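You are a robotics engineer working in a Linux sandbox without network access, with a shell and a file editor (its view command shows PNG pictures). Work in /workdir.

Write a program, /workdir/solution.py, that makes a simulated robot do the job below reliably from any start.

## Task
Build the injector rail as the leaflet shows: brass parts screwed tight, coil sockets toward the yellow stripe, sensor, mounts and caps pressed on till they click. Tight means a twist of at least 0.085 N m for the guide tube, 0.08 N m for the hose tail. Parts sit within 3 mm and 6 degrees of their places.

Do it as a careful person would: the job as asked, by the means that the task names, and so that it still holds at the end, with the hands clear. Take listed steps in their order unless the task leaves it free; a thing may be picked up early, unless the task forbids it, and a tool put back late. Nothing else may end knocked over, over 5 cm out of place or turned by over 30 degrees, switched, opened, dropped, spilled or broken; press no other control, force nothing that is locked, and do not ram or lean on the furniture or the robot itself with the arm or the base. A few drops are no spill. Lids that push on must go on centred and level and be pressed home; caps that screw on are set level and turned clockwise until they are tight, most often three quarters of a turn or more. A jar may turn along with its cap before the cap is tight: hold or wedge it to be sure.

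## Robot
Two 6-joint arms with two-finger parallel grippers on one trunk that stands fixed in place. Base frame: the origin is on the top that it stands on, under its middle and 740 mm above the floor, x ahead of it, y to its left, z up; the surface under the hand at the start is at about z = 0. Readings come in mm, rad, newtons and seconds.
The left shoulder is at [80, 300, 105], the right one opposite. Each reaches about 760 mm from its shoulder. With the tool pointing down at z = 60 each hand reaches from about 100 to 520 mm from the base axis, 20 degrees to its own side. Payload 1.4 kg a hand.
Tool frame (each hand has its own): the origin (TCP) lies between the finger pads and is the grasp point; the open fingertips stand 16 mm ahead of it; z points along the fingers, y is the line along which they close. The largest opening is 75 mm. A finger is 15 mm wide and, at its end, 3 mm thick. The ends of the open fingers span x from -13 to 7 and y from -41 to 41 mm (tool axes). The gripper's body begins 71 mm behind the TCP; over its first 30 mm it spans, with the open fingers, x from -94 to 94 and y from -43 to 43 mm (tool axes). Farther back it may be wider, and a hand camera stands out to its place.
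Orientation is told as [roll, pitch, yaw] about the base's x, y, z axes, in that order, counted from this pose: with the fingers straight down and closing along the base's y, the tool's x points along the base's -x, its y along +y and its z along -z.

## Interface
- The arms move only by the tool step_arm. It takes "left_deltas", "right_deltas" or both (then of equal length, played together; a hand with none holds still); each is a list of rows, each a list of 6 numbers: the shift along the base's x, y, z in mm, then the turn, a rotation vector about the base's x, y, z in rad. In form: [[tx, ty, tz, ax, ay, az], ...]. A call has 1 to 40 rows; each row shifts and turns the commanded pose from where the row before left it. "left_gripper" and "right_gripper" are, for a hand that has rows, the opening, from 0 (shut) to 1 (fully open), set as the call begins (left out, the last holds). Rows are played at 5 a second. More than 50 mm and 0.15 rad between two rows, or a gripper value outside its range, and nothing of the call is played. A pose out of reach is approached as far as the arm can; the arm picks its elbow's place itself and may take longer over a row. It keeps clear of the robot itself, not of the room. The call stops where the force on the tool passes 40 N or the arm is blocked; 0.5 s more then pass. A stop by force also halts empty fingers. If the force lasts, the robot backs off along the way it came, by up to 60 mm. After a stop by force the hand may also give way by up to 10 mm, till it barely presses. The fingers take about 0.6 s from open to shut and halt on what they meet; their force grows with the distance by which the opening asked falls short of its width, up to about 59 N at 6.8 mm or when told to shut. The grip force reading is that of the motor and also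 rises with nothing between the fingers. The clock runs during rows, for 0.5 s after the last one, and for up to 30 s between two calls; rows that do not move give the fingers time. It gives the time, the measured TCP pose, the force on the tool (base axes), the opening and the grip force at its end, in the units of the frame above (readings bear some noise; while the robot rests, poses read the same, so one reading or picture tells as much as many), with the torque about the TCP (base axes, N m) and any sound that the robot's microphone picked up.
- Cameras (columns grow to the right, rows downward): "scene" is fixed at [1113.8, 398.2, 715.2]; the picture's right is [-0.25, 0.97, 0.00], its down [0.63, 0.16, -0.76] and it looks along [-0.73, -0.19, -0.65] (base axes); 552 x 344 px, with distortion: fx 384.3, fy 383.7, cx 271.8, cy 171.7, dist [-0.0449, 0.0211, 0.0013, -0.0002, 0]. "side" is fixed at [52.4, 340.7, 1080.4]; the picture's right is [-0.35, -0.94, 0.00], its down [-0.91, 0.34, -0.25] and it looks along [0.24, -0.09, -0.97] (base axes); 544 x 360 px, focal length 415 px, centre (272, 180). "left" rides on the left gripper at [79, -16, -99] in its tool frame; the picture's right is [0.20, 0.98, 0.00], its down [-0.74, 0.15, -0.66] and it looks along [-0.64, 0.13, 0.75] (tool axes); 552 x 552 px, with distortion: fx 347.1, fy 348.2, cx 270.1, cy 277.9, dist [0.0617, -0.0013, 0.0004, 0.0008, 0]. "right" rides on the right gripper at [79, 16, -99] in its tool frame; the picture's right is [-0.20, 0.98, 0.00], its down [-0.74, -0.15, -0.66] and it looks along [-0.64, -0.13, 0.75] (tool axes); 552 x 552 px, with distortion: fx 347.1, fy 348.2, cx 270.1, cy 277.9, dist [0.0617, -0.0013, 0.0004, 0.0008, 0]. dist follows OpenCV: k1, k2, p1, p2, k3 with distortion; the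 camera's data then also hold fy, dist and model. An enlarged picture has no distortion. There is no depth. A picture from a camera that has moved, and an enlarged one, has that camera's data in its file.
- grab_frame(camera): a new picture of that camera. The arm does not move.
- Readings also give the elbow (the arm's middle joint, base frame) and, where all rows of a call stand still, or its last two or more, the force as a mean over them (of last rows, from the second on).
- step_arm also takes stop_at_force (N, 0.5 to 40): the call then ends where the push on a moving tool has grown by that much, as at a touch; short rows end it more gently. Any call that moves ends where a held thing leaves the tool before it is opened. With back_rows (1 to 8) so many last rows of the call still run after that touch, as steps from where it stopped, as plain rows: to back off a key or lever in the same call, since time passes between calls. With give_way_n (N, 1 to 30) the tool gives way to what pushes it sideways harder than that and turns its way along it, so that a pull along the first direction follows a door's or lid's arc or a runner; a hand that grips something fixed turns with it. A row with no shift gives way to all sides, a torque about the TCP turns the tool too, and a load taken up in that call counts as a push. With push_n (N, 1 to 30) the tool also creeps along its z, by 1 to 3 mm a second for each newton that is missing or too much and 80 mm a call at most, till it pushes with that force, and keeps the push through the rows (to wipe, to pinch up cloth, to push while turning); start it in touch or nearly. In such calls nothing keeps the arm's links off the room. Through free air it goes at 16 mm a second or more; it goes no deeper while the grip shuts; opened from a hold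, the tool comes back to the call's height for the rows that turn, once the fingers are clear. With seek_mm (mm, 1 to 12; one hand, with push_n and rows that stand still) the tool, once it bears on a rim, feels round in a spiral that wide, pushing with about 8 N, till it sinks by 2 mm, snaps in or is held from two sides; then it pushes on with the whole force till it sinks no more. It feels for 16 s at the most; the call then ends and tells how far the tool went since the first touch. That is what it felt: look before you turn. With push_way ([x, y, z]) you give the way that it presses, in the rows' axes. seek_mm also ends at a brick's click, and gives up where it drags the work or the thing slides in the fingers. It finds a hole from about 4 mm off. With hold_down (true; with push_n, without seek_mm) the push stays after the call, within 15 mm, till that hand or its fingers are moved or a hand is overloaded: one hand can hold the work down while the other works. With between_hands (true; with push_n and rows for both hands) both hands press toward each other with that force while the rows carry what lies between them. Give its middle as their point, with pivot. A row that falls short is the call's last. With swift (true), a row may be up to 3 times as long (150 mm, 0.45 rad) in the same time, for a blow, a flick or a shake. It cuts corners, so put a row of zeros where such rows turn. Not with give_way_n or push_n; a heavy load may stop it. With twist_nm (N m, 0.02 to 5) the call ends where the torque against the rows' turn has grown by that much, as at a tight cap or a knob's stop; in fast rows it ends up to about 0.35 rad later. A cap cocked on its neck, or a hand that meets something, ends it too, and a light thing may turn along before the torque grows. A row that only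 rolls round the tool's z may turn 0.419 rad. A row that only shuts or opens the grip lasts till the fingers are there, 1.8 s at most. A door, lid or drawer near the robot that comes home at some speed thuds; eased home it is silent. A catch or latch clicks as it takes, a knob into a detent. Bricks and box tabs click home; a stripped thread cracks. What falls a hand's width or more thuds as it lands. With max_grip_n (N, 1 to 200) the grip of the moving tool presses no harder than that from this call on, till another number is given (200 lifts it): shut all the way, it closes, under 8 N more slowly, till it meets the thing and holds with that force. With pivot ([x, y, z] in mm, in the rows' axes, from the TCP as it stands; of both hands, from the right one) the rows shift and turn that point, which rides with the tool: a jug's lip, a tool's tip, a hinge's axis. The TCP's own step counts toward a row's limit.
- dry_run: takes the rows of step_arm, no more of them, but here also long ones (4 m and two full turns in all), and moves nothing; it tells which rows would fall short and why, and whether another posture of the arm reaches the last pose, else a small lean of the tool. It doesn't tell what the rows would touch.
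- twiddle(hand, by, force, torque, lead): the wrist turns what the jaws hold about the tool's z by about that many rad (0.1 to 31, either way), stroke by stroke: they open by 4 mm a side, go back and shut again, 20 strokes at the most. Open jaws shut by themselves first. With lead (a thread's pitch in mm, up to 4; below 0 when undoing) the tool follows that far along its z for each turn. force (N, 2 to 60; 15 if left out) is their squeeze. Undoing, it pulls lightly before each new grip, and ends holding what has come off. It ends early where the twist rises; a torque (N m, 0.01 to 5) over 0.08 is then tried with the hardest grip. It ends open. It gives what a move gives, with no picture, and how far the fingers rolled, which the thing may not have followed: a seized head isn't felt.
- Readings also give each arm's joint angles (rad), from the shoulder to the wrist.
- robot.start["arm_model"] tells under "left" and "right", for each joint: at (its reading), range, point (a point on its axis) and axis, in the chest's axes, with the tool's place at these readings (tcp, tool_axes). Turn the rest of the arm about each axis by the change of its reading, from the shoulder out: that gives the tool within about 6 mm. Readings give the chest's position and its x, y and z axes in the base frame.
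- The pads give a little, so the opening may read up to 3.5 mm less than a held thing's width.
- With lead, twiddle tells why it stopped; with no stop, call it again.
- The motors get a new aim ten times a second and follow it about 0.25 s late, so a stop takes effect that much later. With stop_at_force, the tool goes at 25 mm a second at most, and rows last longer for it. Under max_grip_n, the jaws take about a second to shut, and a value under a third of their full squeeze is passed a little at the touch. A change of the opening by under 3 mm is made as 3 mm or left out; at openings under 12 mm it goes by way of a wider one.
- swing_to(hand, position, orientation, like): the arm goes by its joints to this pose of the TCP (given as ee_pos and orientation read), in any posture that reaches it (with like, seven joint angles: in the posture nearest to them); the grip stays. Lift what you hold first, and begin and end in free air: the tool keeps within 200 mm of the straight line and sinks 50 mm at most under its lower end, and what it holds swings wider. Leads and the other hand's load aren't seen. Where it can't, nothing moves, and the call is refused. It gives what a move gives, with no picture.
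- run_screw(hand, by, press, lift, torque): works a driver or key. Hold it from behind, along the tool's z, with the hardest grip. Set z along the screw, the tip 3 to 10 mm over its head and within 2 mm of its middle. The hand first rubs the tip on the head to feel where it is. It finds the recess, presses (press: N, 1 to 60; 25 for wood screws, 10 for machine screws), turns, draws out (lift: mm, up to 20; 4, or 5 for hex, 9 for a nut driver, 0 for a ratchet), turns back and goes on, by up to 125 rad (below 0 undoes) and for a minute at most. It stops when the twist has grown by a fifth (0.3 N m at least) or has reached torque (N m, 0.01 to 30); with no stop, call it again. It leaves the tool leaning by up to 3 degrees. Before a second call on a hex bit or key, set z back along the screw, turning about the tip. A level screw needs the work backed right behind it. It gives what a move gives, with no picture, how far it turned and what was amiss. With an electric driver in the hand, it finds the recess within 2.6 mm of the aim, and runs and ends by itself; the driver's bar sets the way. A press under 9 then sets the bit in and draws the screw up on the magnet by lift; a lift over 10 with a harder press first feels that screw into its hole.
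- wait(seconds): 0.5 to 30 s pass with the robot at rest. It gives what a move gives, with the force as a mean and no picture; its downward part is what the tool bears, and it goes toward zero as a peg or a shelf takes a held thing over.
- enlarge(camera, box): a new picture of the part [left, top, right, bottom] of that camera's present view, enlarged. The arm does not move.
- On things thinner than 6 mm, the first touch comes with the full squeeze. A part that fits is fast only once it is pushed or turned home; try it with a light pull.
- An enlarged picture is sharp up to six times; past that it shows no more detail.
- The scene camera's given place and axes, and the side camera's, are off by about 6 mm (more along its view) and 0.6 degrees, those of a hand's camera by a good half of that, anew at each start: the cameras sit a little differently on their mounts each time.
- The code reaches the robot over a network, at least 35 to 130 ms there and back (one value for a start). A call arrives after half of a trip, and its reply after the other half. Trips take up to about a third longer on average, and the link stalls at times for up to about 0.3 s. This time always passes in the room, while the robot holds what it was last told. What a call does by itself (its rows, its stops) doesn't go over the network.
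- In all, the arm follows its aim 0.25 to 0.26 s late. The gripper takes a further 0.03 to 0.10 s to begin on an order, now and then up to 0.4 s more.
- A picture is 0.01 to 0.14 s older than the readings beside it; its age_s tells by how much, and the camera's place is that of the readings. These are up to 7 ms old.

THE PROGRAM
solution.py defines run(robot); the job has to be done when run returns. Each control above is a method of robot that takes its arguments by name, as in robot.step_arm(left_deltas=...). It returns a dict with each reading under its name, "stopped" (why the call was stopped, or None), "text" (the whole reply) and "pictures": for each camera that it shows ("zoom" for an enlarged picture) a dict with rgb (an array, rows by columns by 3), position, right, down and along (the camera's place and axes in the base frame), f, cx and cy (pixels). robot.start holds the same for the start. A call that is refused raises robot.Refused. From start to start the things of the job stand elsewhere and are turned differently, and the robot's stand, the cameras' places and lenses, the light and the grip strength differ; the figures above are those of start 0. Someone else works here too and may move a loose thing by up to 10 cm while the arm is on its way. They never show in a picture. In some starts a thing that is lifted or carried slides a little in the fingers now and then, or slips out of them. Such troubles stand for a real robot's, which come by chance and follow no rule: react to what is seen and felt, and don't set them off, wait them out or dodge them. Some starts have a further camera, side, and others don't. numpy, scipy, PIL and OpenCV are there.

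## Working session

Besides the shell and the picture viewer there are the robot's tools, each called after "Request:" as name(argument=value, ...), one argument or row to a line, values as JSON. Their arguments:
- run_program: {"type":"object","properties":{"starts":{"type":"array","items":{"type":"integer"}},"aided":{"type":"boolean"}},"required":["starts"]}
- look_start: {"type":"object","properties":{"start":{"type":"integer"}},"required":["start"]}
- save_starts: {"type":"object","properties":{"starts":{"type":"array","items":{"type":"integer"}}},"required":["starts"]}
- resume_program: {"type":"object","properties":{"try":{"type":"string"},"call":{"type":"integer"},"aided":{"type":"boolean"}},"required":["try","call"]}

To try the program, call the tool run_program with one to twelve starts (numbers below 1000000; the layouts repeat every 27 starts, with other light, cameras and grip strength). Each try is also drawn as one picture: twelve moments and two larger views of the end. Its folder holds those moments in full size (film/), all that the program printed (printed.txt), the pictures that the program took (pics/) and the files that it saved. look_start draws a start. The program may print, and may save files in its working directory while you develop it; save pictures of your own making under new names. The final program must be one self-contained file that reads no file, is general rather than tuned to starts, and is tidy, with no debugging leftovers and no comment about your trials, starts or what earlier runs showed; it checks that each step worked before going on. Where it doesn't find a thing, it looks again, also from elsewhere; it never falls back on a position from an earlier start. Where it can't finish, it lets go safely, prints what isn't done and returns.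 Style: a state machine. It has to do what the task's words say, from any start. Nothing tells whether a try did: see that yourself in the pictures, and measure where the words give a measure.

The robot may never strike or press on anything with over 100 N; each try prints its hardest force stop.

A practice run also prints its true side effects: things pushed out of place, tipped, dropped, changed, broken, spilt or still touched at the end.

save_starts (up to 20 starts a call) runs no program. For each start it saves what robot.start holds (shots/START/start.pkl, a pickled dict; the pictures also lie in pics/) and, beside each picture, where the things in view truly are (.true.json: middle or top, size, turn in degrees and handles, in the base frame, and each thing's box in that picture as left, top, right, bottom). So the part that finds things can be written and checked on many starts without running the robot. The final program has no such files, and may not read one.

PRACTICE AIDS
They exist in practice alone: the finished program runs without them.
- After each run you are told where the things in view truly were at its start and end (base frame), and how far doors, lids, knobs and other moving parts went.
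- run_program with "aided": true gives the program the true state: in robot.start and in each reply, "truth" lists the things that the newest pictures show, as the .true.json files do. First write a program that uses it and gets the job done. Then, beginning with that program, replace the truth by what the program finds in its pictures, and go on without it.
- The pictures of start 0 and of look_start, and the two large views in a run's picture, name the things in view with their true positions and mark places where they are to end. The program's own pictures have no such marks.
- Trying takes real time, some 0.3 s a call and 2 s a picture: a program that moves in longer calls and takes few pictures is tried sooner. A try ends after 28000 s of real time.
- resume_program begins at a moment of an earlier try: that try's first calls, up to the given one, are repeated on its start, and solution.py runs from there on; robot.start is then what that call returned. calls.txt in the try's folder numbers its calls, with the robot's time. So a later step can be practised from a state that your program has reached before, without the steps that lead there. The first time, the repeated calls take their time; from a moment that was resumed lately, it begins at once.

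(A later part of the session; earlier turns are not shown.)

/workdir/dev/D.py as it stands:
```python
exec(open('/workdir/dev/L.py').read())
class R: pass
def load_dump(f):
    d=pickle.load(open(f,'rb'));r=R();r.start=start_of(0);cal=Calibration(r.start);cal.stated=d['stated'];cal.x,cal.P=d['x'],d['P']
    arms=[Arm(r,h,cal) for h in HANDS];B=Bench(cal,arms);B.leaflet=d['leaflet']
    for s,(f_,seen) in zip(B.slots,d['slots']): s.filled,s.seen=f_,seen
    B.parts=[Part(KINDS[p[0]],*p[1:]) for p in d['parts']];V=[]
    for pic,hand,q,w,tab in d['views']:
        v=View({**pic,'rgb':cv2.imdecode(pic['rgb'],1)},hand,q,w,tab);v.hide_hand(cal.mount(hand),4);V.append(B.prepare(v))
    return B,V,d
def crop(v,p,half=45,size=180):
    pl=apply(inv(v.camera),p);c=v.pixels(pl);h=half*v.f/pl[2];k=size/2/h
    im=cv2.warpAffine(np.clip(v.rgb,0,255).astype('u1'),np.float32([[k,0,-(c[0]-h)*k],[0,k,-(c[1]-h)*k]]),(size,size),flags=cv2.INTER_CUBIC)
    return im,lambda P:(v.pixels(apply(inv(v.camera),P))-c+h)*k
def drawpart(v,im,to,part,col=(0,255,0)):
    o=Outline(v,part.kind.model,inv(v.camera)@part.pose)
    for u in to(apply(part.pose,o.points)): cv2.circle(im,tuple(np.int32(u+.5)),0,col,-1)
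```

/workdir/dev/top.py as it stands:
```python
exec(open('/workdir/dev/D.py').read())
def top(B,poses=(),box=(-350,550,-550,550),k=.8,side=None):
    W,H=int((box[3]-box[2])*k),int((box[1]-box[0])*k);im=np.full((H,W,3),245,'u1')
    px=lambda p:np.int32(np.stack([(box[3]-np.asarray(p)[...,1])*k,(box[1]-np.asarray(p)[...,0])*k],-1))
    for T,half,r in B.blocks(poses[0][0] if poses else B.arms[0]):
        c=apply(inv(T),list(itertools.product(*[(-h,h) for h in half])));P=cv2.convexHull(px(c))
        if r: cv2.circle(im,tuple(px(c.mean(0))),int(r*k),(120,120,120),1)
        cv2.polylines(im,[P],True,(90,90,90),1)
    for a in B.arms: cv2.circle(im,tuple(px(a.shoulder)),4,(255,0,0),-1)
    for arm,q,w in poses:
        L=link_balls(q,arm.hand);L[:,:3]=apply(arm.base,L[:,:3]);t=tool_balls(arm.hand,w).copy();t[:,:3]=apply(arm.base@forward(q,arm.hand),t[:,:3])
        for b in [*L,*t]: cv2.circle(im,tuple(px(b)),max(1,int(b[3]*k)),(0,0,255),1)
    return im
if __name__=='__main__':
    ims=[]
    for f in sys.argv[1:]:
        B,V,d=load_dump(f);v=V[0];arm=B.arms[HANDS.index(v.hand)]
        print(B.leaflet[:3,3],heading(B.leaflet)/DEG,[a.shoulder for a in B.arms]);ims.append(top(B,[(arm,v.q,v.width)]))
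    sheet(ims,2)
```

```bash
cd /workdir && cat src/e_room.py src/f_arm.py src/b_parts.py
```

```text
# ----------------------------------------------------------------- obstacles

def block(T, x, y, z, radius=0.0):
    """An obstacle: a box in the frame T, grown sideways by a radius."""
    low, high = np.array([x, y, z], float).T
    return inv(T @ pose(p=(low + high) / 2)), (high - low) / 2, radius


def pillar(x, y, radius, top, bottom=0.0):
    return block(np.eye(4), (x, x), (y, y), (bottom, top), radius)


def blocks_of(model, T):
    """Obstacles that stand for a model's solids."""
    blocks = []
    for corners, centre, half in zip(model.corners, model.centres, (np.ptp(c, axis=0) / 2 for c in model.corners)):
        if half[2] > 0.5:
            radius = half[:2].max() if len(corners) > 8 else 0.0
            half = half * [0, 0, 1] if radius else half
            blocks.append(block(T, *zip(centre - half, centre + half), radius))
    return blocks


def distances(blocks, points):
    """Each point's distance from the nearest of some obstacles."""
    if not blocks:
        return np.full(len(points), np.inf)
    T, half, radius = (np.array(column) for column in zip(*blocks))
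    d = np.abs(points @ T[:, :3, :3].transpose(0, 2, 1) + T[:, None, :3, 3]) - half[:, None]
    side = (np.hypot(np.maximum(d[..., 0], 0), np.maximum(d[..., 1], 0))
            + np.minimum(np.maximum(d[..., 0], d[..., 1]), 0) - radius[:, None])
    outside = np.hypot(np.maximum(side, 0), np.maximum(d[..., 2], 0))
    return (outside + np.minimum(np.maximum(side, d[..., 2]), 0)).min(0)


def finger_balls():
    sections = [(16, -4.8, 2.5, 2), (9, -11, 3.4, 3), (2, -17.5, 4.3, 3), (-5, -24, 5.1, 4), (-12, -30, 6, 4),
                (-22, -39, 10, 4), (-32, -48, 14, 4), (-43, -66, 18, 5), (-49, -88, 21, 6), (-64, -93, 22, 6)]
    return np.array([(x, y, z, 0) for z, back, thick, n in sections
                     for x in np.linspace(back, 4.8, n) for y in (0, thick)])


FINGER_BALLS = finger_balls()
PALM_BALLS = np.array([(x, y, -68, 12) for x in np.linspace(-82, -6, 4) for y in np.linspace(-37, 37, 4)]
                      + [(-44, 0, z, 32) for z in (-100, -135, -166)] + [(-80, 0, -92, 18)]
                      + [(-10, 0, -112, 12)])
CAMERA_BALLS = np.array([(80, -16, -102, 17), (84, -17, -116, 21),
                         (10, -7, -113, 11), (30, -10, -113, 11), (50, -13, -113, 11)])


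def tool_balls(hand, width):
    """Balls (x, y, z, radius) that stand for the hand, in the tool frame."""
    finger = FINGER_BALLS + [0, width / 2, 0, 0]
    return np.concatenate([finger, finger * [1, -1, 1, 1], PALM_BALLS, CAMERA_BALLS * [1, SIDE[hand], 1, 1]])


def link_balls(q, hand):
    """Balls that stand for the arm between the shoulder and the hand."""
    shoulder, elbow, pitch, yaw = (np.array(p) for p in skeleton(q, hand)[0])
    motor = yaw - 55 * rz(q[0]) @ ry(q[1] + q[2] + q[3])[:, 0]
    centres = [*np.linspace(shoulder, elbow, 6)[1:], *np.linspace(elbow, pitch, 6)[1:], motor]
    return np.column_stack([centres, [40] * 5 + [45] * 4 + [40, 36]])


def load_balls(kind, held):
    """Balls that stand for a part at a pose in the tool frame."""
    model = kind.model
    radii = [max(np.ptp(corners, axis=0)) / 2 for corners in model.corners]
    return np.column_stack([apply(held, model.centres), radii])


GUARD_BALLS = np.array([(-3, 15, -12, 19), (-8, -14, 0, 20), (-35, -2, -66, 48), (-54, -2, -136, 48), (81, -17, -118, 32),
                        (-6, 32, -68, 21), (-6, -26, -63, 25), (-78, 38, -61, 13), (-78, -34, -66, 20)], float)
MAST = [(0, 0, 30, 1200), (0, 0, 55, 45)]
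MAST_BLOCKS = [pillar(*upright) for upright in MAST]


def guard_room(q, hand):
    """How far the arm is from where the robot stops it to spare its foot, its upper link or the mast."""
    joints, T = skeleton(q, hand)
    points, foot = apply(T, GUARD_BALLS[:, :3] * [1, SIDE[hand], 1]), arm_base(hand) + [6, 0, -61]
    rooms = [(joints[3] - arm_base(hand)) @ rz(q[0])[:, 0] - 60]
    if q[2] > 1.6:
        for a, b, radius in ((*np.array(joints[:2]), 42), (foot - [0, 74, 0], foot + [0, 74, 0], 31)):
            along = np.clip((points - a) @ (b - a) / norm(b - a) ** 2, 0, 1)
            rooms.append((np.linalg.norm(points - a - np.outer(along, b - a), axis=1) - GUARD_BALLS[:, 3]).min() - radius)
    if q[0] * SIDE[hand] < -0.8:
        links = link_balls(q, hand)
        rooms.append((distances(MAST_BLOCKS, points) - GUARD_BALLS[:, 3]).min() - 2)
        rooms.append((distances(MAST_BLOCKS, links[:, :3]) - links[:, 3]).min() - 24)
    return min(rooms)


class Space:
    """What one arm, with a given opening and load, has to keep clear of."""

    def __init__(self, arm, blocks, width, load=()):
        self.hand, self.base, self.to_read, self.blocks = arm.hand, arm.base, arm.to_read, blocks
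        self.balls = np.concatenate([tool_balls(arm.hand, width), np.reshape(load, (-1, 4))])
        self.centres = np.array([inv(T)[:3, 3] for T, _, _ in blocks])
        self.radii = np.array([norm(half) + radius for _, half, radius in blocks])

    def near(self, point, reach):
        close = np.linalg.norm(self.centres - point, axis=1) < self.radii + reach
        return [self.blocks[i] for i in np.flatnonzero(close)]

    def room(self, q, floor=None):
        """The least clearance in this posture, up to 40 mm. Where the table's height is given, the tips may touch it."""
        T, links = self.base @ forward(q, self.hand), link_balls(q, self.hand)
        links[:, :3] = apply(self.base, links[:, :3])
        points, radii = apply(T, self.balls[:, :3]), self.balls[:, 3]
        above = points[:, 2] - radii
        if floor is not None:
            above = above[self.balls[:, 2] < -20] - floor
        own = guard_room(self.to_read(q), self.hand) - 2
        hand = distances(self.near(apply(T, (-15, 0, -70)), 175), points) - radii
        arm = distances(self.near(links[7, :3], 260), links[3:, :3]) - links[3:, 3]
        return min(40.0, above.min(), hand.min(), arm.min(), own)

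    def is_clear(self, route, margin, ends):
        """Whether a route keeps the margin; near the ends, given as (place, room), it needs no more than they have."""
        for a, b in zip(route, route[1:]):
            n = math.ceil(np.abs((b - a) * [500, 500, 450, 260, 190, 110]).sum() / 14) + 1
            for share in sorted(np.linspace(0, 1, n + 1), key=lambda s: abs(s - 0.5)):
                q = a + (b - a) * share
                tcp = forward(q, self.hand)[:3, 3]
                if self.room(q) < min(margin, *(room + 0.25 * norm(tcp - place) for place, room in ends)):
                    return False
        return True

    def raised(self, q, height):
        """A posture like q with the hand that much higher, tilted outward where the wrist needs it."""
        T = forward(q, self.hand)
        for tilt in np.arange(0, 50, 7) * DEG:
            for back in (0, 0.6):
                R = rz(q[0]) @ ry(-tilt) @ rz(-q[0]) @ T[:3, :3]
                up = inverse(pose(R, T[:3, 3] + rz(q[0]) @ [-back * height, 0, height]), self.hand)
                if joint_room(up) > 0.04:
                    return up
        return q

    def arches(self, start, goal):
        """Routes from start to goal that go higher and higher."""
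        yield [start, goal]
        low = [forward(q, self.hand)[2, 3] for q in (start, goal)]
        for level in (65, 90, 115, 140, 170, 210):
            a, b = (self.raised(q, max(0.0, level - z)) for q, z in zip((start, goal), low))
            yield [start, a, b, goal]
            yield [start, a, self.raised((a + b) / 2, 45), b, goal]
        a, b = (self.raised(q, max(0.0, 130 - z)) for q, z in zip((start, goal), low))
        for high in ((-0.3, 1.65, 1.45), (-0.6, 1.8, 1.45)):
            folded = [np.array([q[0], *high, 0, q[5]]) for q in (start, goal)]
            yield [start, a, *folded, b, goal]
            yield [start, *folded, goal]

    def detour(self, start, goal, margin, ends):
        """A route through random postures, grown from both ends."""
        trees, random = ([[start]], [[goal]]), np.random.default_rng(0)
        for _ in range(400):
            tree = trees[random.integers(2)]
            q = np.clip(tree[random.integers(len(tree))][-1] + random.normal(0, 0.4, 6) * random.random(),
                        JOINT_LOW + 0.1, JOINT_HIGH - 0.1)
            if joint_room(q) > 0.05 and self.room(q) > margin:
                nearest = [min(tree, key=lambda branch: norm(branch[-1] - q)) for tree in trees]
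                joined = [self.is_clear([branch[-1], q], margin, ends) for branch in nearest]
                if all(joined):
                    return nearest[0] + [q] + nearest[1][::-1]
                if any(joined):
                    trees[joined.index(True)].append(nearest[joined.index(True)] + [q])
        return None

    def route(self, start, goal):
        """Postures that lead from start to goal, as low as the things between them allow; or None."""
        ends = [(forward(q, self.hand)[:3, 3], self.room(q) - 1.5) for q in (start, goal)]
        for margin in (16, 8):
            for route in self.arches(start, goal):
                if self.is_clear(route, margin, ends):
                    return route
        return self.detour(start, goal, 8, ends) or self.detour(start, goal, 3, ends)


# ---------------------------------------------------------------------- arms

FULL_WIDTH = 75.0
GIVE = 1.3  # mm by which the arm yields to a newton
HELD_UP = 9.5  # mm above its aim, from which on the hand must be resting on something


class Trouble(Exception):
    """A step did not work out."""


class Arm:
    """Moves one arm. Poses and postures are true ones, as far as the calibration knows them."""

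    def __init__(self, robot, hand, calibration):
        self.robot, self.hand, self.calibration = robot, hand, calibration
        self.reading = robot.start
        self.command = read_pose(self.reading, hand)
        self.table = None
        self.awake = self.calibrated = self.parked = self.snapped = False

    @property
    def read_q(self):
        q = inverse(read_pose(self.reading, self.hand), self.hand)
        if joint_room(q) > -0.1:
            return q
        j, s = self.reading[self.hand + "_joint angles"], SIDE[self.hand]
        return np.array([-s * j[0], j[1], j[3], j[4], s * (j[5] - math.pi / 2), s * j[6]])

    @property
    def q(self):
        return self.read_q + self.calibration.joint_error(self.hand, self.read_q)

    @property
    def base(self):
        return self.calibration.base(self.hand)

    @property
    def shoulder(self):
        return apply(self.base, arm_base(self.hand))

    @property
    def pose(self):
        return self.base @ forward(self.q, self.hand)

    @property
    def width(self):
        return self.reading[self.hand + "_gripper_width"]

    def to_read(self, q):
        return q - self.calibration.joint_error(self.hand, q)

    def room_at(self, q):
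        return -1.0 if q is None else min(joint_room(self.to_read(q)), joint_room(q) + 0.03)

    def solve(self, T, margin=0.05):
        q = inverse(inv(self.base) @ T, self.hand)
        return q if self.room_at(q) > margin else None

    def aim(self, q):
        return forward(np.clip(self.to_read(q), JOINT_LOW + 0.012, JOINT_HIGH - 0.012), self.hand)

    def note(self, reading, trust):
        """Takes in a reply. The command is drawn toward the measured pose by some share, or more when far off."""
        self.reading = reading
        self.snapped |= "snap" in reading["text"] or "click" in reading["text"]
        d = gap(self.command, read_pose(reading, self.hand))
        if reading.get("stopped") or "out of reach" in reading["text"]:
            trust = 1.0
        elif trust:
            trust = max(trust, 1 - 3.5 / (norm(d[:3]) + 1e-9))
        self.command = self.command @ small(trust * d)

    def rows(self, aims):
        return [[float(x) for x in (*(B - A)[:3, 3], *turn_vector(B[:3, :3] @ A[:3, :3].T))]
                for A, B in zip([self.command, *aims], aims)]

    def play(self, aims, width=None, trust=0.25, **options):
        """Plays poses, given as the readings would have them. Gives the reason for a stop, if there was one."""
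        if width is not None:
            options[self.hand + "_gripper"] = float(np.clip(width / FULL_WIDTH, 0, 1))
        while aims:
            aims = [T for A, B in zip([self.command, *aims], aims) for T in between(A, B, 45, 0.145)]
            reading = self.robot.step_arm(**{self.hand + "_deltas": self.rows(aims[:40])}, **options)
            self.command, aims = aims[:40][-1], aims[40:]
            self.note(reading, trust)
            if reading.get("stopped") or aims and "would meet" in reading["text"]:
                return reading.get("stopped") or "it would meet the robot"
        return None

    def is_allowed(self, q):
        """Asks the robot whether it would let the arm into a posture."""
        aims = [self.aim(step) for step in np.linspace(self.q, q, 7)[1:]]
        return "no clear posture" not in self.robot.dry_run(**{self.hand + "_deltas": self.rows(aims)})["text"]

    def follow(self, route, width=None):
        """Goes through some postures, gently at the start and at the end."""
        route = [self.q, *route[1:]]
        dense = [a + (b - a) * s for a, b in zip(route, route[1:]) for s in np.linspace(0, 1, 30)]
        aims = [self.aim(q) for q in dense]
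        steps = [gap(A, B) for A, B in zip(aims, aims[1:])]
        rows = np.cumsum([0] + [max(norm(d[:3]) / 36, norm(d[3:]) / 0.115) + 1e-6 for d in steps])
        n = math.ceil(rows[-1]) + 1
        pace = np.cumsum([min(1.0, (i + 1) / 2, (n - i) / 2) for i in range(n)])
        at = pace / pace[-1] * rows[-1]
        postures = np.column_stack([np.interp(at, rows, column) for column in np.transpose(dense)])
        aims = [self.aim(q) for q in postures]
        stopped = self.play(aims + aims[-1:], width)
        if stopped:
            raise Trouble("the arm was stopped: " + stopped)

    def aim_at(self, T):
        q = inverse(inv(self.base) @ T, self.hand)
        if q is None:
            raise Trouble("a pose is out of reach")
        return self.aim(q)

    def slide(self, T, step=12.0, width=None):
        """Goes straight to a pose."""
        stopped = self.play(between(self.command, self.aim_at(T), step, 0.008 * step), width)
        if stopped:
            raise Trouble("the arm was stopped: " + stopped)
        if self.pose[2, 3] > T[2, 3] + HELD_UP:
            raise Trouble("something is in the way under the hand")

    def settle(self, T, tolerance, point=(0, 0, 12), tries=6):
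        """Corrects until a point of the tool is that near to its place; along the tool twice that will do."""
        for attempt in range(tries + 1):
            miss = (apply(self.pose, point) - apply(T, point)) @ T[:3, :3]
            if norm(miss * [1, 1, 0.5]) < tolerance * (1 + 0.08 * attempt) or attempt == tries:
                return norm(miss)
            self.command = self.command @ small(0.3 * gap(self.command, read_pose(self.reading, self.hand)))
            self.slide(T, 6)

    def push(self, force, aims=None, rows=5, **options):
        """Pushes straight down. The command then lies beyond the tool by as much as the arm yields."""
        way = (self.aim_at(shift(z=-5) @ self.pose) - self.aim_at(self.pose))[:3, 3]
        way /= norm(way)
        stopped = self.play(aims or [self.command] * rows, trust=1.0, push_n=force, push_way=way.tolist(), **options)
        borne = np.clip(-way @ self.reading[self.hand + "_contact_force"], 0, 40)
        self.command = shift(*way * GIVE * borne * (not stopped)) @ self.command
        return stopped

    def grip(self, width):
        self.play([self.command], width, 0.0)

    def rise(self, height, width=None):
        """Goes straight up, by less where the arm's reach ends."""
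        for share in (1.0, 0.6, 0.3):
            T = shift(z=height * share) @ self.pose
            if self.solve(T, 0) is not None:
                self.slide(T, 10, width)
                self.settle(T, 4.0, tries=2)
                break

    def picture(self, box=None):
        if box is None:
            return self.robot.grab_frame(camera=self.hand)["pictures"][self.hand]
        return self.robot.enlarge(camera=self.hand, box=box)["pictures"]["zoom"]


def nut(z0, z1):
    """The brass parts' hexagon, with a flat toward +x."""
    paint, points = rod("brass", 13.3, z0, z1, sides=6)
    return paint, np.array(points) @ rz(30 * DEG).T


LYING = ("lying", "rolled")


class Kind:
    """A sort of part. Its frame has the origin in its foot and z along its axis.

    radius and body: the radius and the ends of the section that the fingers take; grips: the best heights on it;
    stances: how it can rest, with the tilt of its axis; rare: the stances that it has only after a fall;
    roll: how far it is rolled to one side or the other when lying; gloss: faces that may mirror the lamps.
    """

    def __init__(self, name, paint, solids, radius, body, grips, stances, rare=(), roll=0, gloss=()):
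        self.name, self.paint, self.model = name, paint, Model(solids)
        self.looks = [self.model, Model([*solids, *gloss])] if gloss else [self.model]
        self.radius, self.body, self.grips, self.rare = radius, body, grips, rare
        self.length, self.skin = self.model.points[:, 2].max(), self.model.samples[:, :3]
        self.stances = {}
        for stance, tilt in stances.items():
            T = pose(ry(tilt * DEG) @ rz({"lying": roll, "rolled": -roll}.get(stance, 0) * DEG))
            self.stances[stance] = self.resting(T @ shift(z=-self.length / 2))

    def resting(self, T):
        """A pose moved up or down until the part touches the table."""
        return shift(z=-apply(T, self.model.points)[:, 2].min()) @ T


PLUNGER = Kind("plunger", "steel",
               [lathe("steel", [(2.4, 6), (25, 6), (25.8, 5.2)]), rod("red", 5.9, 0, 2.4), hole("shine", 5.2, 25.8)],
               6, (0, 25.8), (19, 22), {"upright": 0, "lying": 90, "inverted": 180})
TUBE = Kind("guide tube", "brass",
            [nut(0, 11.8), lathe("brass", [(11.8, 8.5), (38.8, 8.5), (40.2, 7.1)]),
             lathe("brass", [(40.2, 3.5), (47.2, 3.5), (48, 2.7)])],
            8.5, (11.8, 39.5), (30, 33), {"lying": 97.3, "upright": 0})
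TAIL = Kind("hose tail", "brass", [nut(0, 14.3), lathe("brass", [(14.3, 5.3), (22, 6.3), (33, 6.3), (40, 5)])],
            6.3, (14.3, 39), (29, 32), {"lying": 104, "upright": 0})
SENSOR = Kind("sensor", "green",
              [lathe("brass", [(0, 3.3), (0.7, 4), (10.8, 4)]), rod("green", 9, 10.8, 29.3),
               rod("black", 6.5, 29.3, 37)],
              9, (10.8, 29.3), (22,), {"lying": 90, "inverted": 180, "upright": 0}, rare=("upright",))
MOUNT = Kind("mount", "blue",
             [lathe("blue", [(0, 10), (14, 10), (15, 9)]), rod("steel", 8.9, 15, 15.8), rod("steel", 2.4, 15.8, 25)],
             10, (0, 15.8), (11, 14), {"lying": 90, "upright": 0})
COIL = Kind("coil", "orange",
            [rod("steel", 15, 0, 1.6), rod("orange", 14.9, 1.6, 25.2), rod("steel", 15, 25.2, 26.8),
             hole("orange", 8.7, 0), hole("orange", 8.7, 26.8), box("black", (12, 27), (-7.8, 7.8), (10.2, 23))],
            15, (0, 26.8), (20, 23), {"upright": 0, "lying": 90, "rolled": 90, "inverted": 180},
            rare=("lying", "rolled", "inverted"), roll=74)
CAP = Kind("cap", "black", [lathe("black", [(0, 11.5), (14, 11.5), (15, 10.5)])],
           11.5, (0, 15), (11.5, 14), {"upright": 0, "lying": 90, "inverted": 180},
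           rare=("lying", "inverted"), gloss=[hole("shine", 10.5, 15), hole("shine", 11.4, 0)])
KINDS = (PLUNGER, TUBE, TAIL, SENSOR, MOUNT, COIL, CAP)


class Slot:
    """A part's place on the rail, with the height of its foot when home, set on loosely, and meeting its seat."""

    def __init__(self, kind, x, y, home, rest, entry, fastening=None, needs=None):
        self.kind, self.rest, self.entry, self.fastening, self.needs = kind, rest, entry, fastening, needs
        self.pose = self.seen = pose(rz(math.pi), (x, y, home))
        self.filled = self.fast = self.done = False
        self.effort = self.misses = self.searches = self.firm_presses = 0
        self.viewpoints, self.unseen, self.worked_by = [], [], []


def assembly():
    """The slots, in the leaflet's order."""
    plungers = [Slot(PLUNGER, SEAT_X, y, 38, 38, 45) for y in SEAT_YS]
    tubes = [Slot(TUBE, SEAT_X, y, 38, 42, 64, "screw", under) for y, under in zip(SEAT_YS, plungers)]
    fittings = [Slot(MOUNT, PEG_X, y, 26, 27.5, 34, "press") for y in (-END_Y, END_Y)]
    fittings += [Slot(SENSOR, SEAT_X, -END_Y, 40, 42, 50, "press"), Slot(TAIL, SEAT_X, END_Y, 38, 42, 45, "screw")]
    coils = [Slot(COIL, SEAT_X, y, 50, 50, 86, None, under) for y, under in zip(SEAT_YS, tubes)]
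    caps = [Slot(CAP, SEAT_X, y, 78, 79.5, 86, "press", under) for y, under in zip(SEAT_YS, coils)]
    return plungers + tubes + fittings + coils + caps
```

```bash
cd /workdir && cat dev/hooks.py dev/nudge.py; cat dev/lg.sh; cat dev/far2.py
```

```text
# ---- development hooks
import time as _time, traceback as _tb, pickle as _pk, os as _os
np.set_printoptions(precision=1,suppress=True,linewidth=200)
_LOG=open('log.txt','w');_T=[0.0];_J=[];_N=[0]
def _log(*a): print('%6.1f'%_T[0],*a,file=_LOG,flush=True)
_print=print
def print(*a,**k):
    if 'file' in k: return _print(*a,**k)
    if isinstance(a[-1],Exception) and not isinstance(a[-1],Trouble): _log('PRINT BUG',_tb.format_exc()[-900:])
    _log('PRINT',*a,'w%.1f'%_J[0].arm.width if _J else '')
def _shot(view,fit,text,size=276):
    im=np.clip(view.rgb,0,255).astype('u1');k=1
    P=[]
    if fit is not None and hasattr(fit,'outline'):
        U=view.pixels(apply(fit.pose,fit.outline.points));lo,hi=U.min(0),U.max(0);c=(lo+hi)/2;h=max(60,(hi-lo).max()*.75);h=min(h,276);c=np.clip(c,h,552-h)
        k=size/2/h;im=cv2.warpAffine(im,np.float32([[k,0,-(c[0]-h)*k],[0,k,-(c[1]-h)*k]]),(size,size),flags=cv2.INTER_LINEAR)
        for u,e,st in zip((U-c+h)*k,fit.miss,fit.strength): cv2.circle(im,tuple(np.int32(u+.5)),1,(0,255,0) if abs(e)<max(1,view.f/500) and st>.3 else (255,0,0) if st>.3 else (255,0,255),-1)
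    else: im=cv2.resize(im,(size,size),interpolation=cv2.INTER_AREA)
    t='%d %s'%(_T[0],text);cv2.putText(im,t,(3,13),0,.42,(0,0,0),3);cv2.putText(im,t,(3,13),0,.42,(255,255,0),1)
    _os.makedirs('shots',exist_ok=True);cv2.imwrite('shot_%03d_%d_%s.jpg'%(_N[0],_T[0],text.split()[0]),im[...,::-1]);_N[0]+=1
_FITS=[];_fi=Fit.__init__
def _fit(self,view,model,*a,**k):
    _fi(self,view,model,*a,**k);self.view=view;self.model=model;_FITS.append(self);del _FITS[:-40]
Fit.__init__=_fit
def _wrap(cls,name,after):
    f=getattr(cls,name)
    def g(self,*a,**k):
        _FITS.clear();r=f(self,*a,**k);after(self,r,*a,**k);return r
    setattr(cls,name,g)
def _best(): return max(_FITS,key=lambda f:f.support)
def _ang(T): return 'p%s ax%s'%(T[:3,3],T[:3,2]*57.3)
def _lp(self,r,arm,part,*a):
    f=min(_FITS,key=lambda f:abs(f.support-r.score)) if r else _best();_dump('loose',self.bench,[f.view],(KINDS.index(part.kind),part.stance,part.place))
    _shot(f.view,f,'loose %.2f'%f.support);_log('  loose',part.kind.name,part.stance,part.centre,'sup %.2f'%f.support,r and (r.stance+' d%s z%.1f dyaw %.0f'%((r.centre-part.centre),r.place[2,3],wrap(heading(r.place)-heading(part.place))/DEG)))
_wrap(Eyes,'loose_part',_lp)
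def _hp(self,r,arm,kind,held,view=None,*a,**k):
    f=_best();_shot(f.view,f,'held %.2f'%f.support);_log('  held',['%.2f'%x.support for x in _FITS],'w%.1f'%arm.width,'was',_ang(held),'now',None if r is None else _ang(r))
_wrap(Eyes,'held_part',_hp)
def _sp(self,r,arm,slot,*a,**k):
    f=max([f for f in _FITS if f.model is slot.kind.model],key=lambda f:f.support);_shot(f.view,f,'seated %.2f'%f.support)
    D=None if r is None else inv(slot.pose)@r
    _dump('seated',self.bench,list({id(x.view):x.view for x in _FITS}.values()),(self.bench.slots.index(slot),r))
    _log('  seated',slot.kind.name,'NONE' if r is None else _ang(D)+' yaw %.1f'%(heading(D)/DEG),'sup %.2f len %d'%(f.support,f.length),*_truth(arm.robot.job))
_wrap(Eyes,'seated_part',_sp)
def _lk(self,r,*a,**k):
    f=r[1] or (_FITS[0] if _FITS else None)
    _log('  look','no rail' if f is None else '%s sup %.2f len %d sur %.1f'%('REJ' if not r[1] else 'ok' if len(_FITS)==1 else 'WIDE' if f is _FITS[1] else 'WEAK',f.support,f.length,f.surprise))
_wrap(Eyes,'look',_lk)
_vi=View.__init__
def _view(self,picture,hand,q,width,table):
    _vi(self,picture,hand,q,width,table);self.raw=(picture,hand,q,width,table)
View.__init__=_view
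def _dump(tag,bench,views,extra=None):
    V=[({**v.raw[0],'rgb':cv2.imencode('.jpg',v.raw[0]['rgb'],[1,96,cv2.IMWRITE_JPEG_SAMPLING_FACTOR,cv2.IMWRITE_JPEG_SAMPLING_FACTOR_444])[1]},*v.raw[1:]) for v in views]
    _pk.dump(dict(views=V,x=bench.calibration.x,P=bench.calibration.P,stated=bench.calibration.stated,leaflet=bench.leaflet,slots=[(s.filled,s.seen) for s in bench.slots],parts=[(KINDS.index(p.kind),p.stance,p.place,p.score,p.seen_from) for p in bench.parts],extra=extra,truth=bench.arms[0].robot.last.get('truth')),open('d_%04d_%s.pkl'%(_T[0],tag),'wb'))
def _up(self,r,views):
    _dump('update%d'%len(views),self,views)
    if len(views)>1: _log('  parts',*['%s/%s(%d,%d)%d'%(p.kind.name[:3],p.stance[0],*p.centre[:2],p.score*100) for p in self.parts])
    else: _shot(views[0],None,'inspect')
_wrap(Bench,'update',_up)
def _nm(self,r):
    _log('  plan',self.kind.name,self.part.stance,self.part.centre,'score %.2f'%self.part.score,r and '%s%s cost %.1f tilt %.0f%s open %d -> %s'%(r.arm.hand,' daring'*self.daring,r.cost,r.tilt/DEG,' ODD'*(r.grasp.way is not UP),r.opening,'slot' if r.into else (r.result.stance,r.result.centre)))
_wrap(Planner,'next_move',_nm)
def _am(self,r,move,held): _log('  amend',r and 'cost %.1f tilt %.0f -> %s'%(r.cost,r.tilt/DEG,'slot' if r.into else (r.result.stance,r.result.centre)))
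_wrap(Planner,'amend',_am)
def _nu(self,r): _log('  nudge',r and '%s tip%s ax%s way%s'%(r[0].hand,apply(r[1],(0,0,16))-self.part.place[:3,3],r[1][:3,2]*10,r[2]))
_wrap(Planner,'nudge',_nu)
_gr=Arm.grip
def _grip(self,width):
    if width and _J and _J[0].slot and _J[0].slot.fastening=='screw' and _J[0].held is None: _log('  twist %.2f'%self.reading[self.hand+'_torque'][2])
    _gr(self,width)
Arm.grip=_grip
def _st(self,r,*a,**k): _log('  settle %.1f'%r)
_wrap(Arm,'settle',_st)
def _stk(self,r,*a,**k): _log('  stroke %.2f of %.2f'%(r[0],a[1]),r[1],self.arm.pose[:3,3]-self.over(a[0],a[2])[:3,3])
_wrap(Job,'stroke',_stk)
_sl=Arm.slide
def _slide(self,T,*a,**k):
    _sl(self,T,*a,**k);d=self.pose[:3,3]-T[:3,3]
    if norm(d)>4: _log('  slide off',d)
Arm.slide=_slide
class _Robot:
    def __init__(self,robot): self._r=robot;self.last={};self.start=robot.start;self.Refused=robot.Refused;self.n=0;self.job=None
    def __getattr__(self,name):
        f=getattr(self._r,name)
        def g(**k):
            r=f(**k);self.n+=1;self.last=r if 'truth' in r else getattr(self,'last',{});_T[0]=r.get('t',_T[0]);j=self.job
            special={a:b for a,b in k.items() if a in('push_n','seek_mm','stop_at_force','twist_nm','by','torque','force','give_way_n')}
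            if name!='dry_run' and (special or r.get('stopped') or 'heard' in r['text'] or 'out of reach' in r['text']):
                h=j.arm.hand;extra=[l for l in r['text'].split('\n') if not l.startswith(('t:','left_','right_','chest','left joints allow','right joints allow','truth'))]
                _log('  #%d'%self.n,name,special,'F',np.array(r[h+'_contact_force']),'M',np.array(r[h+'_torque'])*100,'w',r[h+'_gripper_width'],'tcp',np.array(r[h+'_ee_pos']),'|',' '.join(extra)[:200])
            return r
        return g
def _truth(job,near=None,r=14):
    L=job.arm.robot.last.get('truth') or [];out=[]
    near=job.slot.pose[:3,3] if near is None else near
    for t in L:
        c=apply(job.calibration.stand(),t['centre'])
        if norm((c-near)[:2])<r: out.append('%s z%s yaw%s tilt%s'%(t['name'],t.get('foot_top_z'),t.get('yaw'),t.get('tilt')))
    return out
_run=run
def run(robot):
    robot=_Robot(robot);job=robot.job=Job(robot);_setup(job);_J.append(job)
    for name,f in list(vars(Job).items()):
        if name in _STATES:
            def g(self,f=f,name=name):
                _log(name.upper(),'#%d'%robot.n,self.slot and '%s %d'%(self.slot.kind.name,self.slot.pose[1,3]) if name in('find','check') else '')
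                r=f(self)
                if name in('align','insert') and self.held is not None: _log('  foot',self.foot()-self.slot.pose[:3,3],'ax',(self.offset@self.arm.pose@self.held)[:2,2]*57.3)
                return r
            setattr(Job,name,g)
    try: job.run()
    except Exception: _log(_tb.format_exc());_print('CRASH',_tb.format_exc()[-300:])
    _print('t %d'%_T[0],''.join('.#'[s.done] for s in job.bench.slots),'effort %d'%sum(s.effort for s in job.bench.slots),'cpu %d'%_time.process_time())
_STATES={'start','approach','find','plan','pick','set_down','align','insert','screw','let_go','check','put_back','back_off','comb','press','search','review','finish','turn_coil','draw_nearer'}
def _setup(job): pass

# ---- nudge practice
def _practice(job):
    B=job.bench;state=job.start
    while state!=job.choose_slot: state=state()
    t0=_time.time();n=0
    far=lambda p:min(norm((p.centre-a.shoulder)[:2]) for a in job.arms)
    for x,y in[(312,290)]*int(norm(job.arms[0].shoulder[:2]-(-265,-119))<30): job.slot=B.slots[0];job.inspect(np.array([x,y,10.]))
    todo=[(p.kind,p.centre) for p in sorted(B.parts,key=far)[::-1] if p.score>.5 and far(p)>675]
    todo+=[(k,p.centre) for k in KINDS[::int(np.sign(B.leaflet[1,3]))] for p in [p for p in B.parts if p.kind is k and p.score>.55 and far(p)<675][:1]]
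    for kind,c in todo:
        if _time.time()-t0>420: break
        try:
            job.slot=next(s for s in B.slots if s.kind is kind);job.slot.effort=0
            for i in range(4):
                job.inspect(c);p=min((p for p in B.parts if p.kind is kind),key=lambda p:norm(p.centre-c));job.part=p=job.eyes.loose_part(job.arm,p)
                if i: _print(kind.name,job.arm.hand[0],'far %d'%far(p0),'tilt %d'%(angle(nu[1][:3,2],-UP)/DEG),'z%d'%apply(nu[1],(0,0,16))[2],'way',nu[2][:2].round(),'went',(p.centre-p0.centre)[:2].round(),p0.stance,p.stance)
                job.planner=Planner(B,job.arms,p,job.slot,True)
                if i and job.planner.picks(p): break
                p0=p;nu=job.planner.nudge();job.planner.nudge=lambda:nu
                if not nu[0].awake: job.wake(nu[0]);B.enter(p)
                job.draw_nearer();c=p.centre+nu[2]
        except Exception as e: _print(kind.name,'EXC',e);_log(_tb.format_exc());job.back_off()
def _setup(job):
    if 'truth' in job.robot.start: job.run=lambda:_practice(job);Planner.odd_grasps=lambda *a:[]
#!/bin/bash
# lg.sh RUN S T0 T1 [filter-out regex]
awk -v a=$3 -v b=$4 '$1+0>=a && $1+0<=b' runs/$1_start$2/log.txt | grep -Ev "${5:-settle|look ok|slide off}" | tr -s ' ' | cut -c1-${W:-190}
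import sys;A=sys.argv[1:];sys.argv=sys.argv[:1];__name__='x'
exec(open('/workdir/dev/top.py').read());exec(open('/workdir/dev/plan1.py').read().split('\n',1)[1])
ims=[]
for s,k,st,xy,yaw in [(84,PLUNGER,'upright',(30,-340),0),(84,CAP,'upright',(20,-285),0),(84,SENSOR,'lying',(-254,-330),1),(85,COIL,None,(312,290),0),(88,SENSOR,None,(-249,-170),0),(13,TUBE,None,(259,352),0)]:
    B,arms=bench_of(s);p=next((p for p in B.parts if p.kind is k and norm(p.centre[:2]-xy)<20),None)
    if p is None: p=Part(k,st,flat(*xy,yaw));B.parts.append(p)
    t0=time.time();P=Planner(B,arms,p,next(x for x in B.slots if x.kind is k),False);n=P.nudge()
    print(s,k.name,len(P.picks(p)),'%.1fs'%(time.time()-t0),n and (n[0].hand,n[1][:3,3]-p.place[:3,3],n[1][:3,2],n[2]))
    if n: ims.append(top(B,[(n[0],n[0].solve(n[1],0),0),(n[0],n[0].solve(shift(*n[2])@n[1],0),0)],k=.33))
sheet(ims,3)
```

```bash
cd /workdir && cat runs/030_start3/printed.txt; dev/lg.sh 030 3 0 9999 | grep -v '#' | head -70
```

```text
plunger EXC 'NoneType' object is not subscriptable
cap r far 719 tilt 55 z13 way [-10.  59.] went [-10.  60.] upright upright
cap r far 662 tilt 39 z2 way [-7. 39.] went [-1. 35.] upright upright
plunger r far 522 tilt 19 z2 way [-17.  98.] went [-18.  97.] upright lying
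guide tube l far 417 tilt 19 z1 way [ 7. 39.] went [ 2. 28.] lying lying
hose tail l far 619 tilt 39 z1 way [10. 59.] went [14. 51.] lying lying
mount r far 447 tilt 19 z0 way [-7. 39.] went [-4. 23.] lying lying
t 342 .................... effort 18 cpu 112
 39.4 look no rail
 54.4 parts hos/l(98,-191)88 gui/l(122,13)88 gui/l(-72,93)82 gui/l(192,191)87 gui/l(-68,249)88 mou/l(-148,-70)92 mou/l(102,-74)84 coi/u(188,28)73 coi/u(223,284)63 coi/u(98,207)60 coi/u(11,24
 67.8 look no rail
 67.8 loose plunger upright [ 33.7 -342.6 12.9] sup 0.71 upright d[-3.2 -2.8 -1. ] z-1.0 dyaw 7
 67.8 nudge right tip[ 0. 0. 25.9] ax[ 5.1 -7.2 -4.7] way[-20. 34.6 0. ]
 121.8 parts mou/l(102,-74)84 cap/u(88,135)83 plu/l(406,417)33 plu/u(30,-345)70 hos/l(100,-190)86 gui/l(124,15)89 gui/l(192,194)87 gui/l(-72,93)81 gui/l(-67,250)90 mou/l(-150,-71)82 sen/l(-2
 121.8 Traceback (most recent call last):
 File "solution.py", line 2806, in _practice
 job.draw_nearer();c=p.centre+nu[2]
 ~~~~~~~~~~~~~~~^^
 File "solution.py", line 2776, in g
 r=f(self)
 File "solution.py", line 2426, in draw_nearer
 if not (self.permits(arm, T, shift(z=RAKE_HOVER)) and self.permits(arm, T, shift(*way))):
 ~~~~~~~~~~~~^^^^^^^^^^^^^^^^^^^^^^^^^^^^^
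 File "solution.py", line 2296, in permits
 if all(guard_room(q, arm.hand) >= 60 or arm.is_allowed(q) for q in postures):
 ~~~^^^^^^^^^^^^^^^^^^^^^^^^^^^^^^^^^^^^^^^^^^^^^^^^^^^^^^^^^^^^^^^^^^^^^^
 File "solution.py", line 2296, in <genexpr>
 if all(guard_room(q, arm.hand) >= 60 or arm.is_allowed(q) for q in postures):
 ~~~~~~~~~~^^^^^^^^^^^^^
 File "solution.py", line 1178, in guard_room
 joints, T = skeleton(q, hand)
 ~~~~~~~~^^^^^^^^^
 File "solution.py", line 138, in skeleton
 c, s = math.cos(q[0]), math.sin(q[0])
 ~^^^
TypeError: 'NoneType' object is not subscriptable

 134.9 look no rail
 134.9 loose cap upright [ 23. -289.1 7.5] sup 0.74 upright d[ 0.7 -0.1 1.2] z1.2 dyaw 2
 134.9 nudge right tip[ 3.8 -21.6 12. ] ax[ 1.4 -8.2 -5.6] way[-10.4 59.1 0. ]
 164.9 loose cap upright [ 14.2 -228.7 7.5] sup 0.92 upright d[-0.1 -0.6 -0.9] z-0.9 dyaw -3
 164.9 nudge right tip[ 4.8 -27.1 3. ] ax[ 1.7 -6.2 -7.7] way[-6.9 39.4 0. ]
 187.8 loose cap upright [ 11.1 -192.4 7.5] sup 0.89 upright d[ 1.6 -2.1 -1.8] z-1.8 dyaw 3
 192.5 look no rail
 192.5 loose plunger upright [-174.5 -155.6 12.9] sup 0.82 upright d[ 0.3 -0.8 -1. ] z-1.0 dyaw -9
 192.5 nudge right tip[ 3.5 -20. 3. ] ax[ 0.6 -3.4 -9.4] way[-17.4 98.5 0. ]
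 223.9 look no rail
 223.9 loose plunger lying [-192.1 -58.6 6. ] sup 0.56 lying d[-0.5 -0.5 -0.7] z-0.7 dyaw -6
 228.1 loose guide tube lying [126. 12.3 10.3] sup 0.92 lying d[ 0.1 1.7 -1.1] z-1.1 dyaw -6
 228.1 nudge left tip[ -6.6 -37.5 3. ] ax[-0.6 -3.4 -9.4] way[ 6.9 39.4 0. ]
 266.0 loose guide tube lying [129.8 42.5 10.3] sup 0.83 lying d[-2. -0.5 -2.7] z-2.7 dyaw 2
 271.6 loose hose tail lying [ 100.4 -191.4 9.8] sup 0.69 lying d[-0.9 -1. -1.7] z-1.7 dyaw 5
 271.6 nudge left tip[ -6.8 -38.7 3. ] ax[-1.1 -6.3 -7.7] way[10.4 59.1 0. ]
 303.2 look no rail
 303.2 loose hose tail lying [ 113.6 -140.9 9.8] sup 0.70 lying d[-0.4 -0.7 -1.4] z-1.4 dyaw 5
 307.3 look no rail
 307.3 loose mount lying [-152.8 -70.5 10. ] sup 0.72 lying d[ 0. -0.9 -2.4] z-2.4 dyaw -10
 307.3 nudge right tip[ 4. -22.5 3. ] ax[ 0.6 -3.4 -9.4] way[-6.9 39.4 0. ]
 342.5 look no rail
 342.5 loose mount lying [-155.9 -47.3 10. ] sup 0.72 lying d[-0.9 -0.7 -1. ] z-1.0 dyaw 4
```

```bash
cd /workdir && for s in 4 7 13; do cat runs/030_start$s/printed.txt; done; grep -n -i "mount" runs/030_start4/log.txt runs/030_start7/log.txt | cut -c1-220; cat dev/plan1.py; cat dev/top.py | head -40; ls dev; ls shots | tr '\n' ' '
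```

```text
coil l far 712 tilt 69 z20 way [-75.  27.] went [-69.  26.] upright upright
plunger l far 225 tilt 19 z2 way [ 7. 39.] went [ 6. 32.] upright lying
guide tube l far 377 tilt 19 z0 way [-38. -14.] went [-27.  -4.] lying lying
hose tail l far 169 tilt 19 z3 way [20. 35.] went [13. 26.] lying lying
sensor l far 384 tilt 19 z0 way [-40.   0.] went [-30.   8.] lying lying
mount EXC 'NoneType' object has no attribute 'centre'
coil l far 508 tilt 19 z0 way [-77. -64.] went [-48. -69.] upright upright
t 339 .................... effort 18 cpu 145
cap r far 310 tilt 19 z2 way [ 31. -26.] went [ 25. -18.] upright upright
coil l far 423 tilt 19 z-1 way [-38. -14.] went [-37. -13.] upright upright
mount EXC 'NoneType' object has no attribute 'centre'
sensor l far 289 tilt 39 z2 way [ 20. -35.] went [ 3. -1.] lying lying
t 303 .................... effort 9 cpu 138
guide tube l far 718 tilt 63 z20 way [-92. -77.] went [-75. -68.] lying lying
plunger l far 196 tilt 19 z1 way [ 7. 39.] went [ 4. 36.] upright lying
guide tube l far 527 tilt 19 z0 way [-31. -26.] went [-23. -23.] lying lying
hose tail l far 553 tilt 19 z1 way [-56.  21.] went [-42.  12.] lying lying
sensor l far 185 tilt 19 z1 way [  7. -39.] went [ -1. -23.] lying lying
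mount l far 439 tilt 19 z0 way [-40.   0.] went [-35.   9.] lying lying
coil l far 505 tilt 19 z0 way [-56. -21.] went [-51. -22.] upright upright
t 329 .................... effort 18 cpu 131
runs/030_start4/log.txt:70: 260.0   loose mount lying [  45.6 -278.    10. ] sup 0.77 lying d[ 0.4 -1.2 -2.1] z-2.1 dyaw 5
runs/030_start4/log.txt:79: 292.3   loose mount lying [  59.3 -257.2   10. ] sup 0.27 None
runs/030_start7/log.txt:46: 239.5   loose mount lying [114.1 -21.6  10. ] sup 0.73 lying d[ 0.8 -1.2 -2.4] z-2.4 dyaw -6
runs/030_start7/log.txt:56: 271.0   loose mount lying [ 84.3 -48.6   7.6] sup 0.21 None
exec(open('/workdir/dev/L.py').read())
class R: pass
def bench_of(s):
    r=R();r.start=start_of(0);cal=Calibration(r.start);arms=[Arm(r,h,cal) for h in HANDS];B=Bench(cal,arms)
    for a in arms:
        T=forward(np.array([.5*SIDE[a.hand],-.6,1.9,1.45,0,0]),a.hand);M=T[:3,:3]@DOWN
        a.reading={a.hand+'_ee_pos':T[:3,3],a.hand+'_orientation':[math.atan2(M[2,1],M[2,2]),-math.asin(M[2,0]),math.atan2(M[1,0],M[0,0])]}
    D=pickle.load(open('/workdir/dev/benches.pkl','rb'))
    if s in D:
        d=D[s];cal.x,cal.P,B.leaflet=d['x'],d['P'],d['leaflet'];B.parts=[Part(KINDS[p[0]],*p[1:]) for p in d['parts']];return B,arms
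    cal.x,cal.P,B.leaflet,parts=pickle.load(open(f'/workdir/dev/maps/{s}.pkl','rb'));B.parts=[Part(KINDS[k],st,p,sc) for k,st,p,sc in parts]
    return B,arms
if __name__=='__main__':
  for s in map(int,sys.argv[1:]):
    B,arms=bench_of(s);out=[];t00=time.time();n=[sum(p.kind is k for p in B.parts) for k in KINDS]
    need={k:sum(x.kind is k for x in B.slots) for k in KINDS}
    B.parts=[p for k in KINDS for p in sorted([p for p in B.parts if p.kind is k],key=lambda p:-p.score)[:need[k]]]
    for slot in B.slots:
        C=[p for p in B.parts if p.kind is slot.kind]
        if not C: out.append('none');slot.filled=True;continue
        part=C[0];t0=time.time();tx=''
        for _ in range(5):
            m=Planner(B,arms[:1],part,slot,False).next_move() or Planner(B,arms,part,slot,False).next_move() or Planner(B,arms[:1],part,slot,True).next_move() or Planner(B,arms,part,slot,True).next_move()
            B.forget(part)
            if not m: tx+='FAIL(r%d)'%min(norm((part.centre-a.shoulder)[:2]) for a in arms);break
            tx+=m.arm.hand[0]+('%d'%m.cost)+'*'*(m.grasp.way is not UP)
            if m.into: break
            part=m.result;B.parts.append(part);tx+=part.stance[0].upper()
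        slot.filled=True;out.append(slot.kind.name[:2]+':'+tx+('[%ds]'%(time.time()-t0) if time.time()-t0>6 else ''))
    import re
    print(s,'%ds'%(time.time()-t00),*[o for o in out if 'FAIL' in o or '*' in o or 'none' in o or '[' in o or ':r' in o or max(map(int,re.findall(r'\d+',o)))>=30],flush=True)
exec(open('/workdir/dev/D.py').read())
def top(B,poses=(),box=(-350,550,-550,550),k=.8,side=None):
    W,H=int((box[3]-box[2])*k),int((box[1]-box[0])*k);im=np.full((H,W,3),245,'u1')
    px=lambda p:np.int32(np.stack([(box[3]-np.asarray(p)[...,1])*k,(box[1]-np.asarray(p)[...,0])*k],-1))
    for T,half,r in B.blocks(poses[0][0] if poses else B.arms[0]):
        c=apply(inv(T),list(itertools.product(*[(-h,h) for h in half])));P=cv2.convexHull(px(c))
        if r: cv2.circle(im,tuple(px(c.mean(0))),int(r*k),(120,120,120),1)
        cv2.polylines(im,[P],True,(90,90,90),1)
    for a in B.arms: cv2.circle(im,tuple(px(a.shoulder)),4,(255,0,0),-1)
    for arm,q,w in poses:
        L=link_balls(q,arm.hand);L[:,:3]=apply(arm.base,L[:,:3]);t=tool_balls(arm.hand,w).copy();t[:,:3]=apply(arm.base@forward(q,arm.hand),t[:,:3])
        for b in [*L,*t]: cv2.circle(im,tuple(px(b)),max(1,int(b[3]*k)),(0,0,255),1)
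    return im
if __name__=='__main__':
    ims=[]
    for f in sys.argv[1:]:
        B,V,d=load_dump(f);v=V[0];arm=B.arms[HANDS.index(v.hand)]
        print(B.leaflet[:3,3],heading(B.leaflet)/DEG,[a.shoulder for a in B.arms]);ims.append(top(B,[(arm,v.q,v.width)]))
    sheet(ims,2)
D.py
L.py
audit.py
benches.pkl
cal007.pkl
cal3.py
coilset.py
det1.py
det2.py
dims.py
dims2.py
dims3.py
dims4.py
dr.py
drop.py
dry1.py
dry2.py
dry3.py
dry4.py
dryrows.pkl
ed.py
err2.pkl
err2.py
err3.py
errdata.pkl
errfit.py
errmodel.py
exp_cal.py
exp_cal2.py
exp_env.py
exp_fric.py
exp_survey.py
far1.py
far2.py
far3.py
hold1.py
hold2.py
hold3.py
hooks.py
ins.py
inv.py
kin0.py
layouts.pkl
leaf.py
leaf2.py
leaf3.py
leaf4.py
lg.sh
maps
maps1.py
missed.py
mkbench.py
mock.py
nudge.py
plan1.py
plan2.py
plan3.py
plan4.py
plot_fric.py
railfit.py
railfit2.pkl
rec1.py
rej.py
res1.py
res2.py
rp.py
sh.py
short.py
sol_A.py
sol_B.py
sol_C.py
src_A
src_C
src_ctx5
src_ctx7
src_ctx8a
st3.py
st4.py
stats.py
stats2.py
top.py
vis0.py
x1.py
x2.py
x3.py
x4.py
x5.py
x6.py
0 1 10 11 12 13 14 15 16 17 18 19 2 20 21 22 23 24 25 26 27 28 3 38 4 5 6 7 8 9 
```

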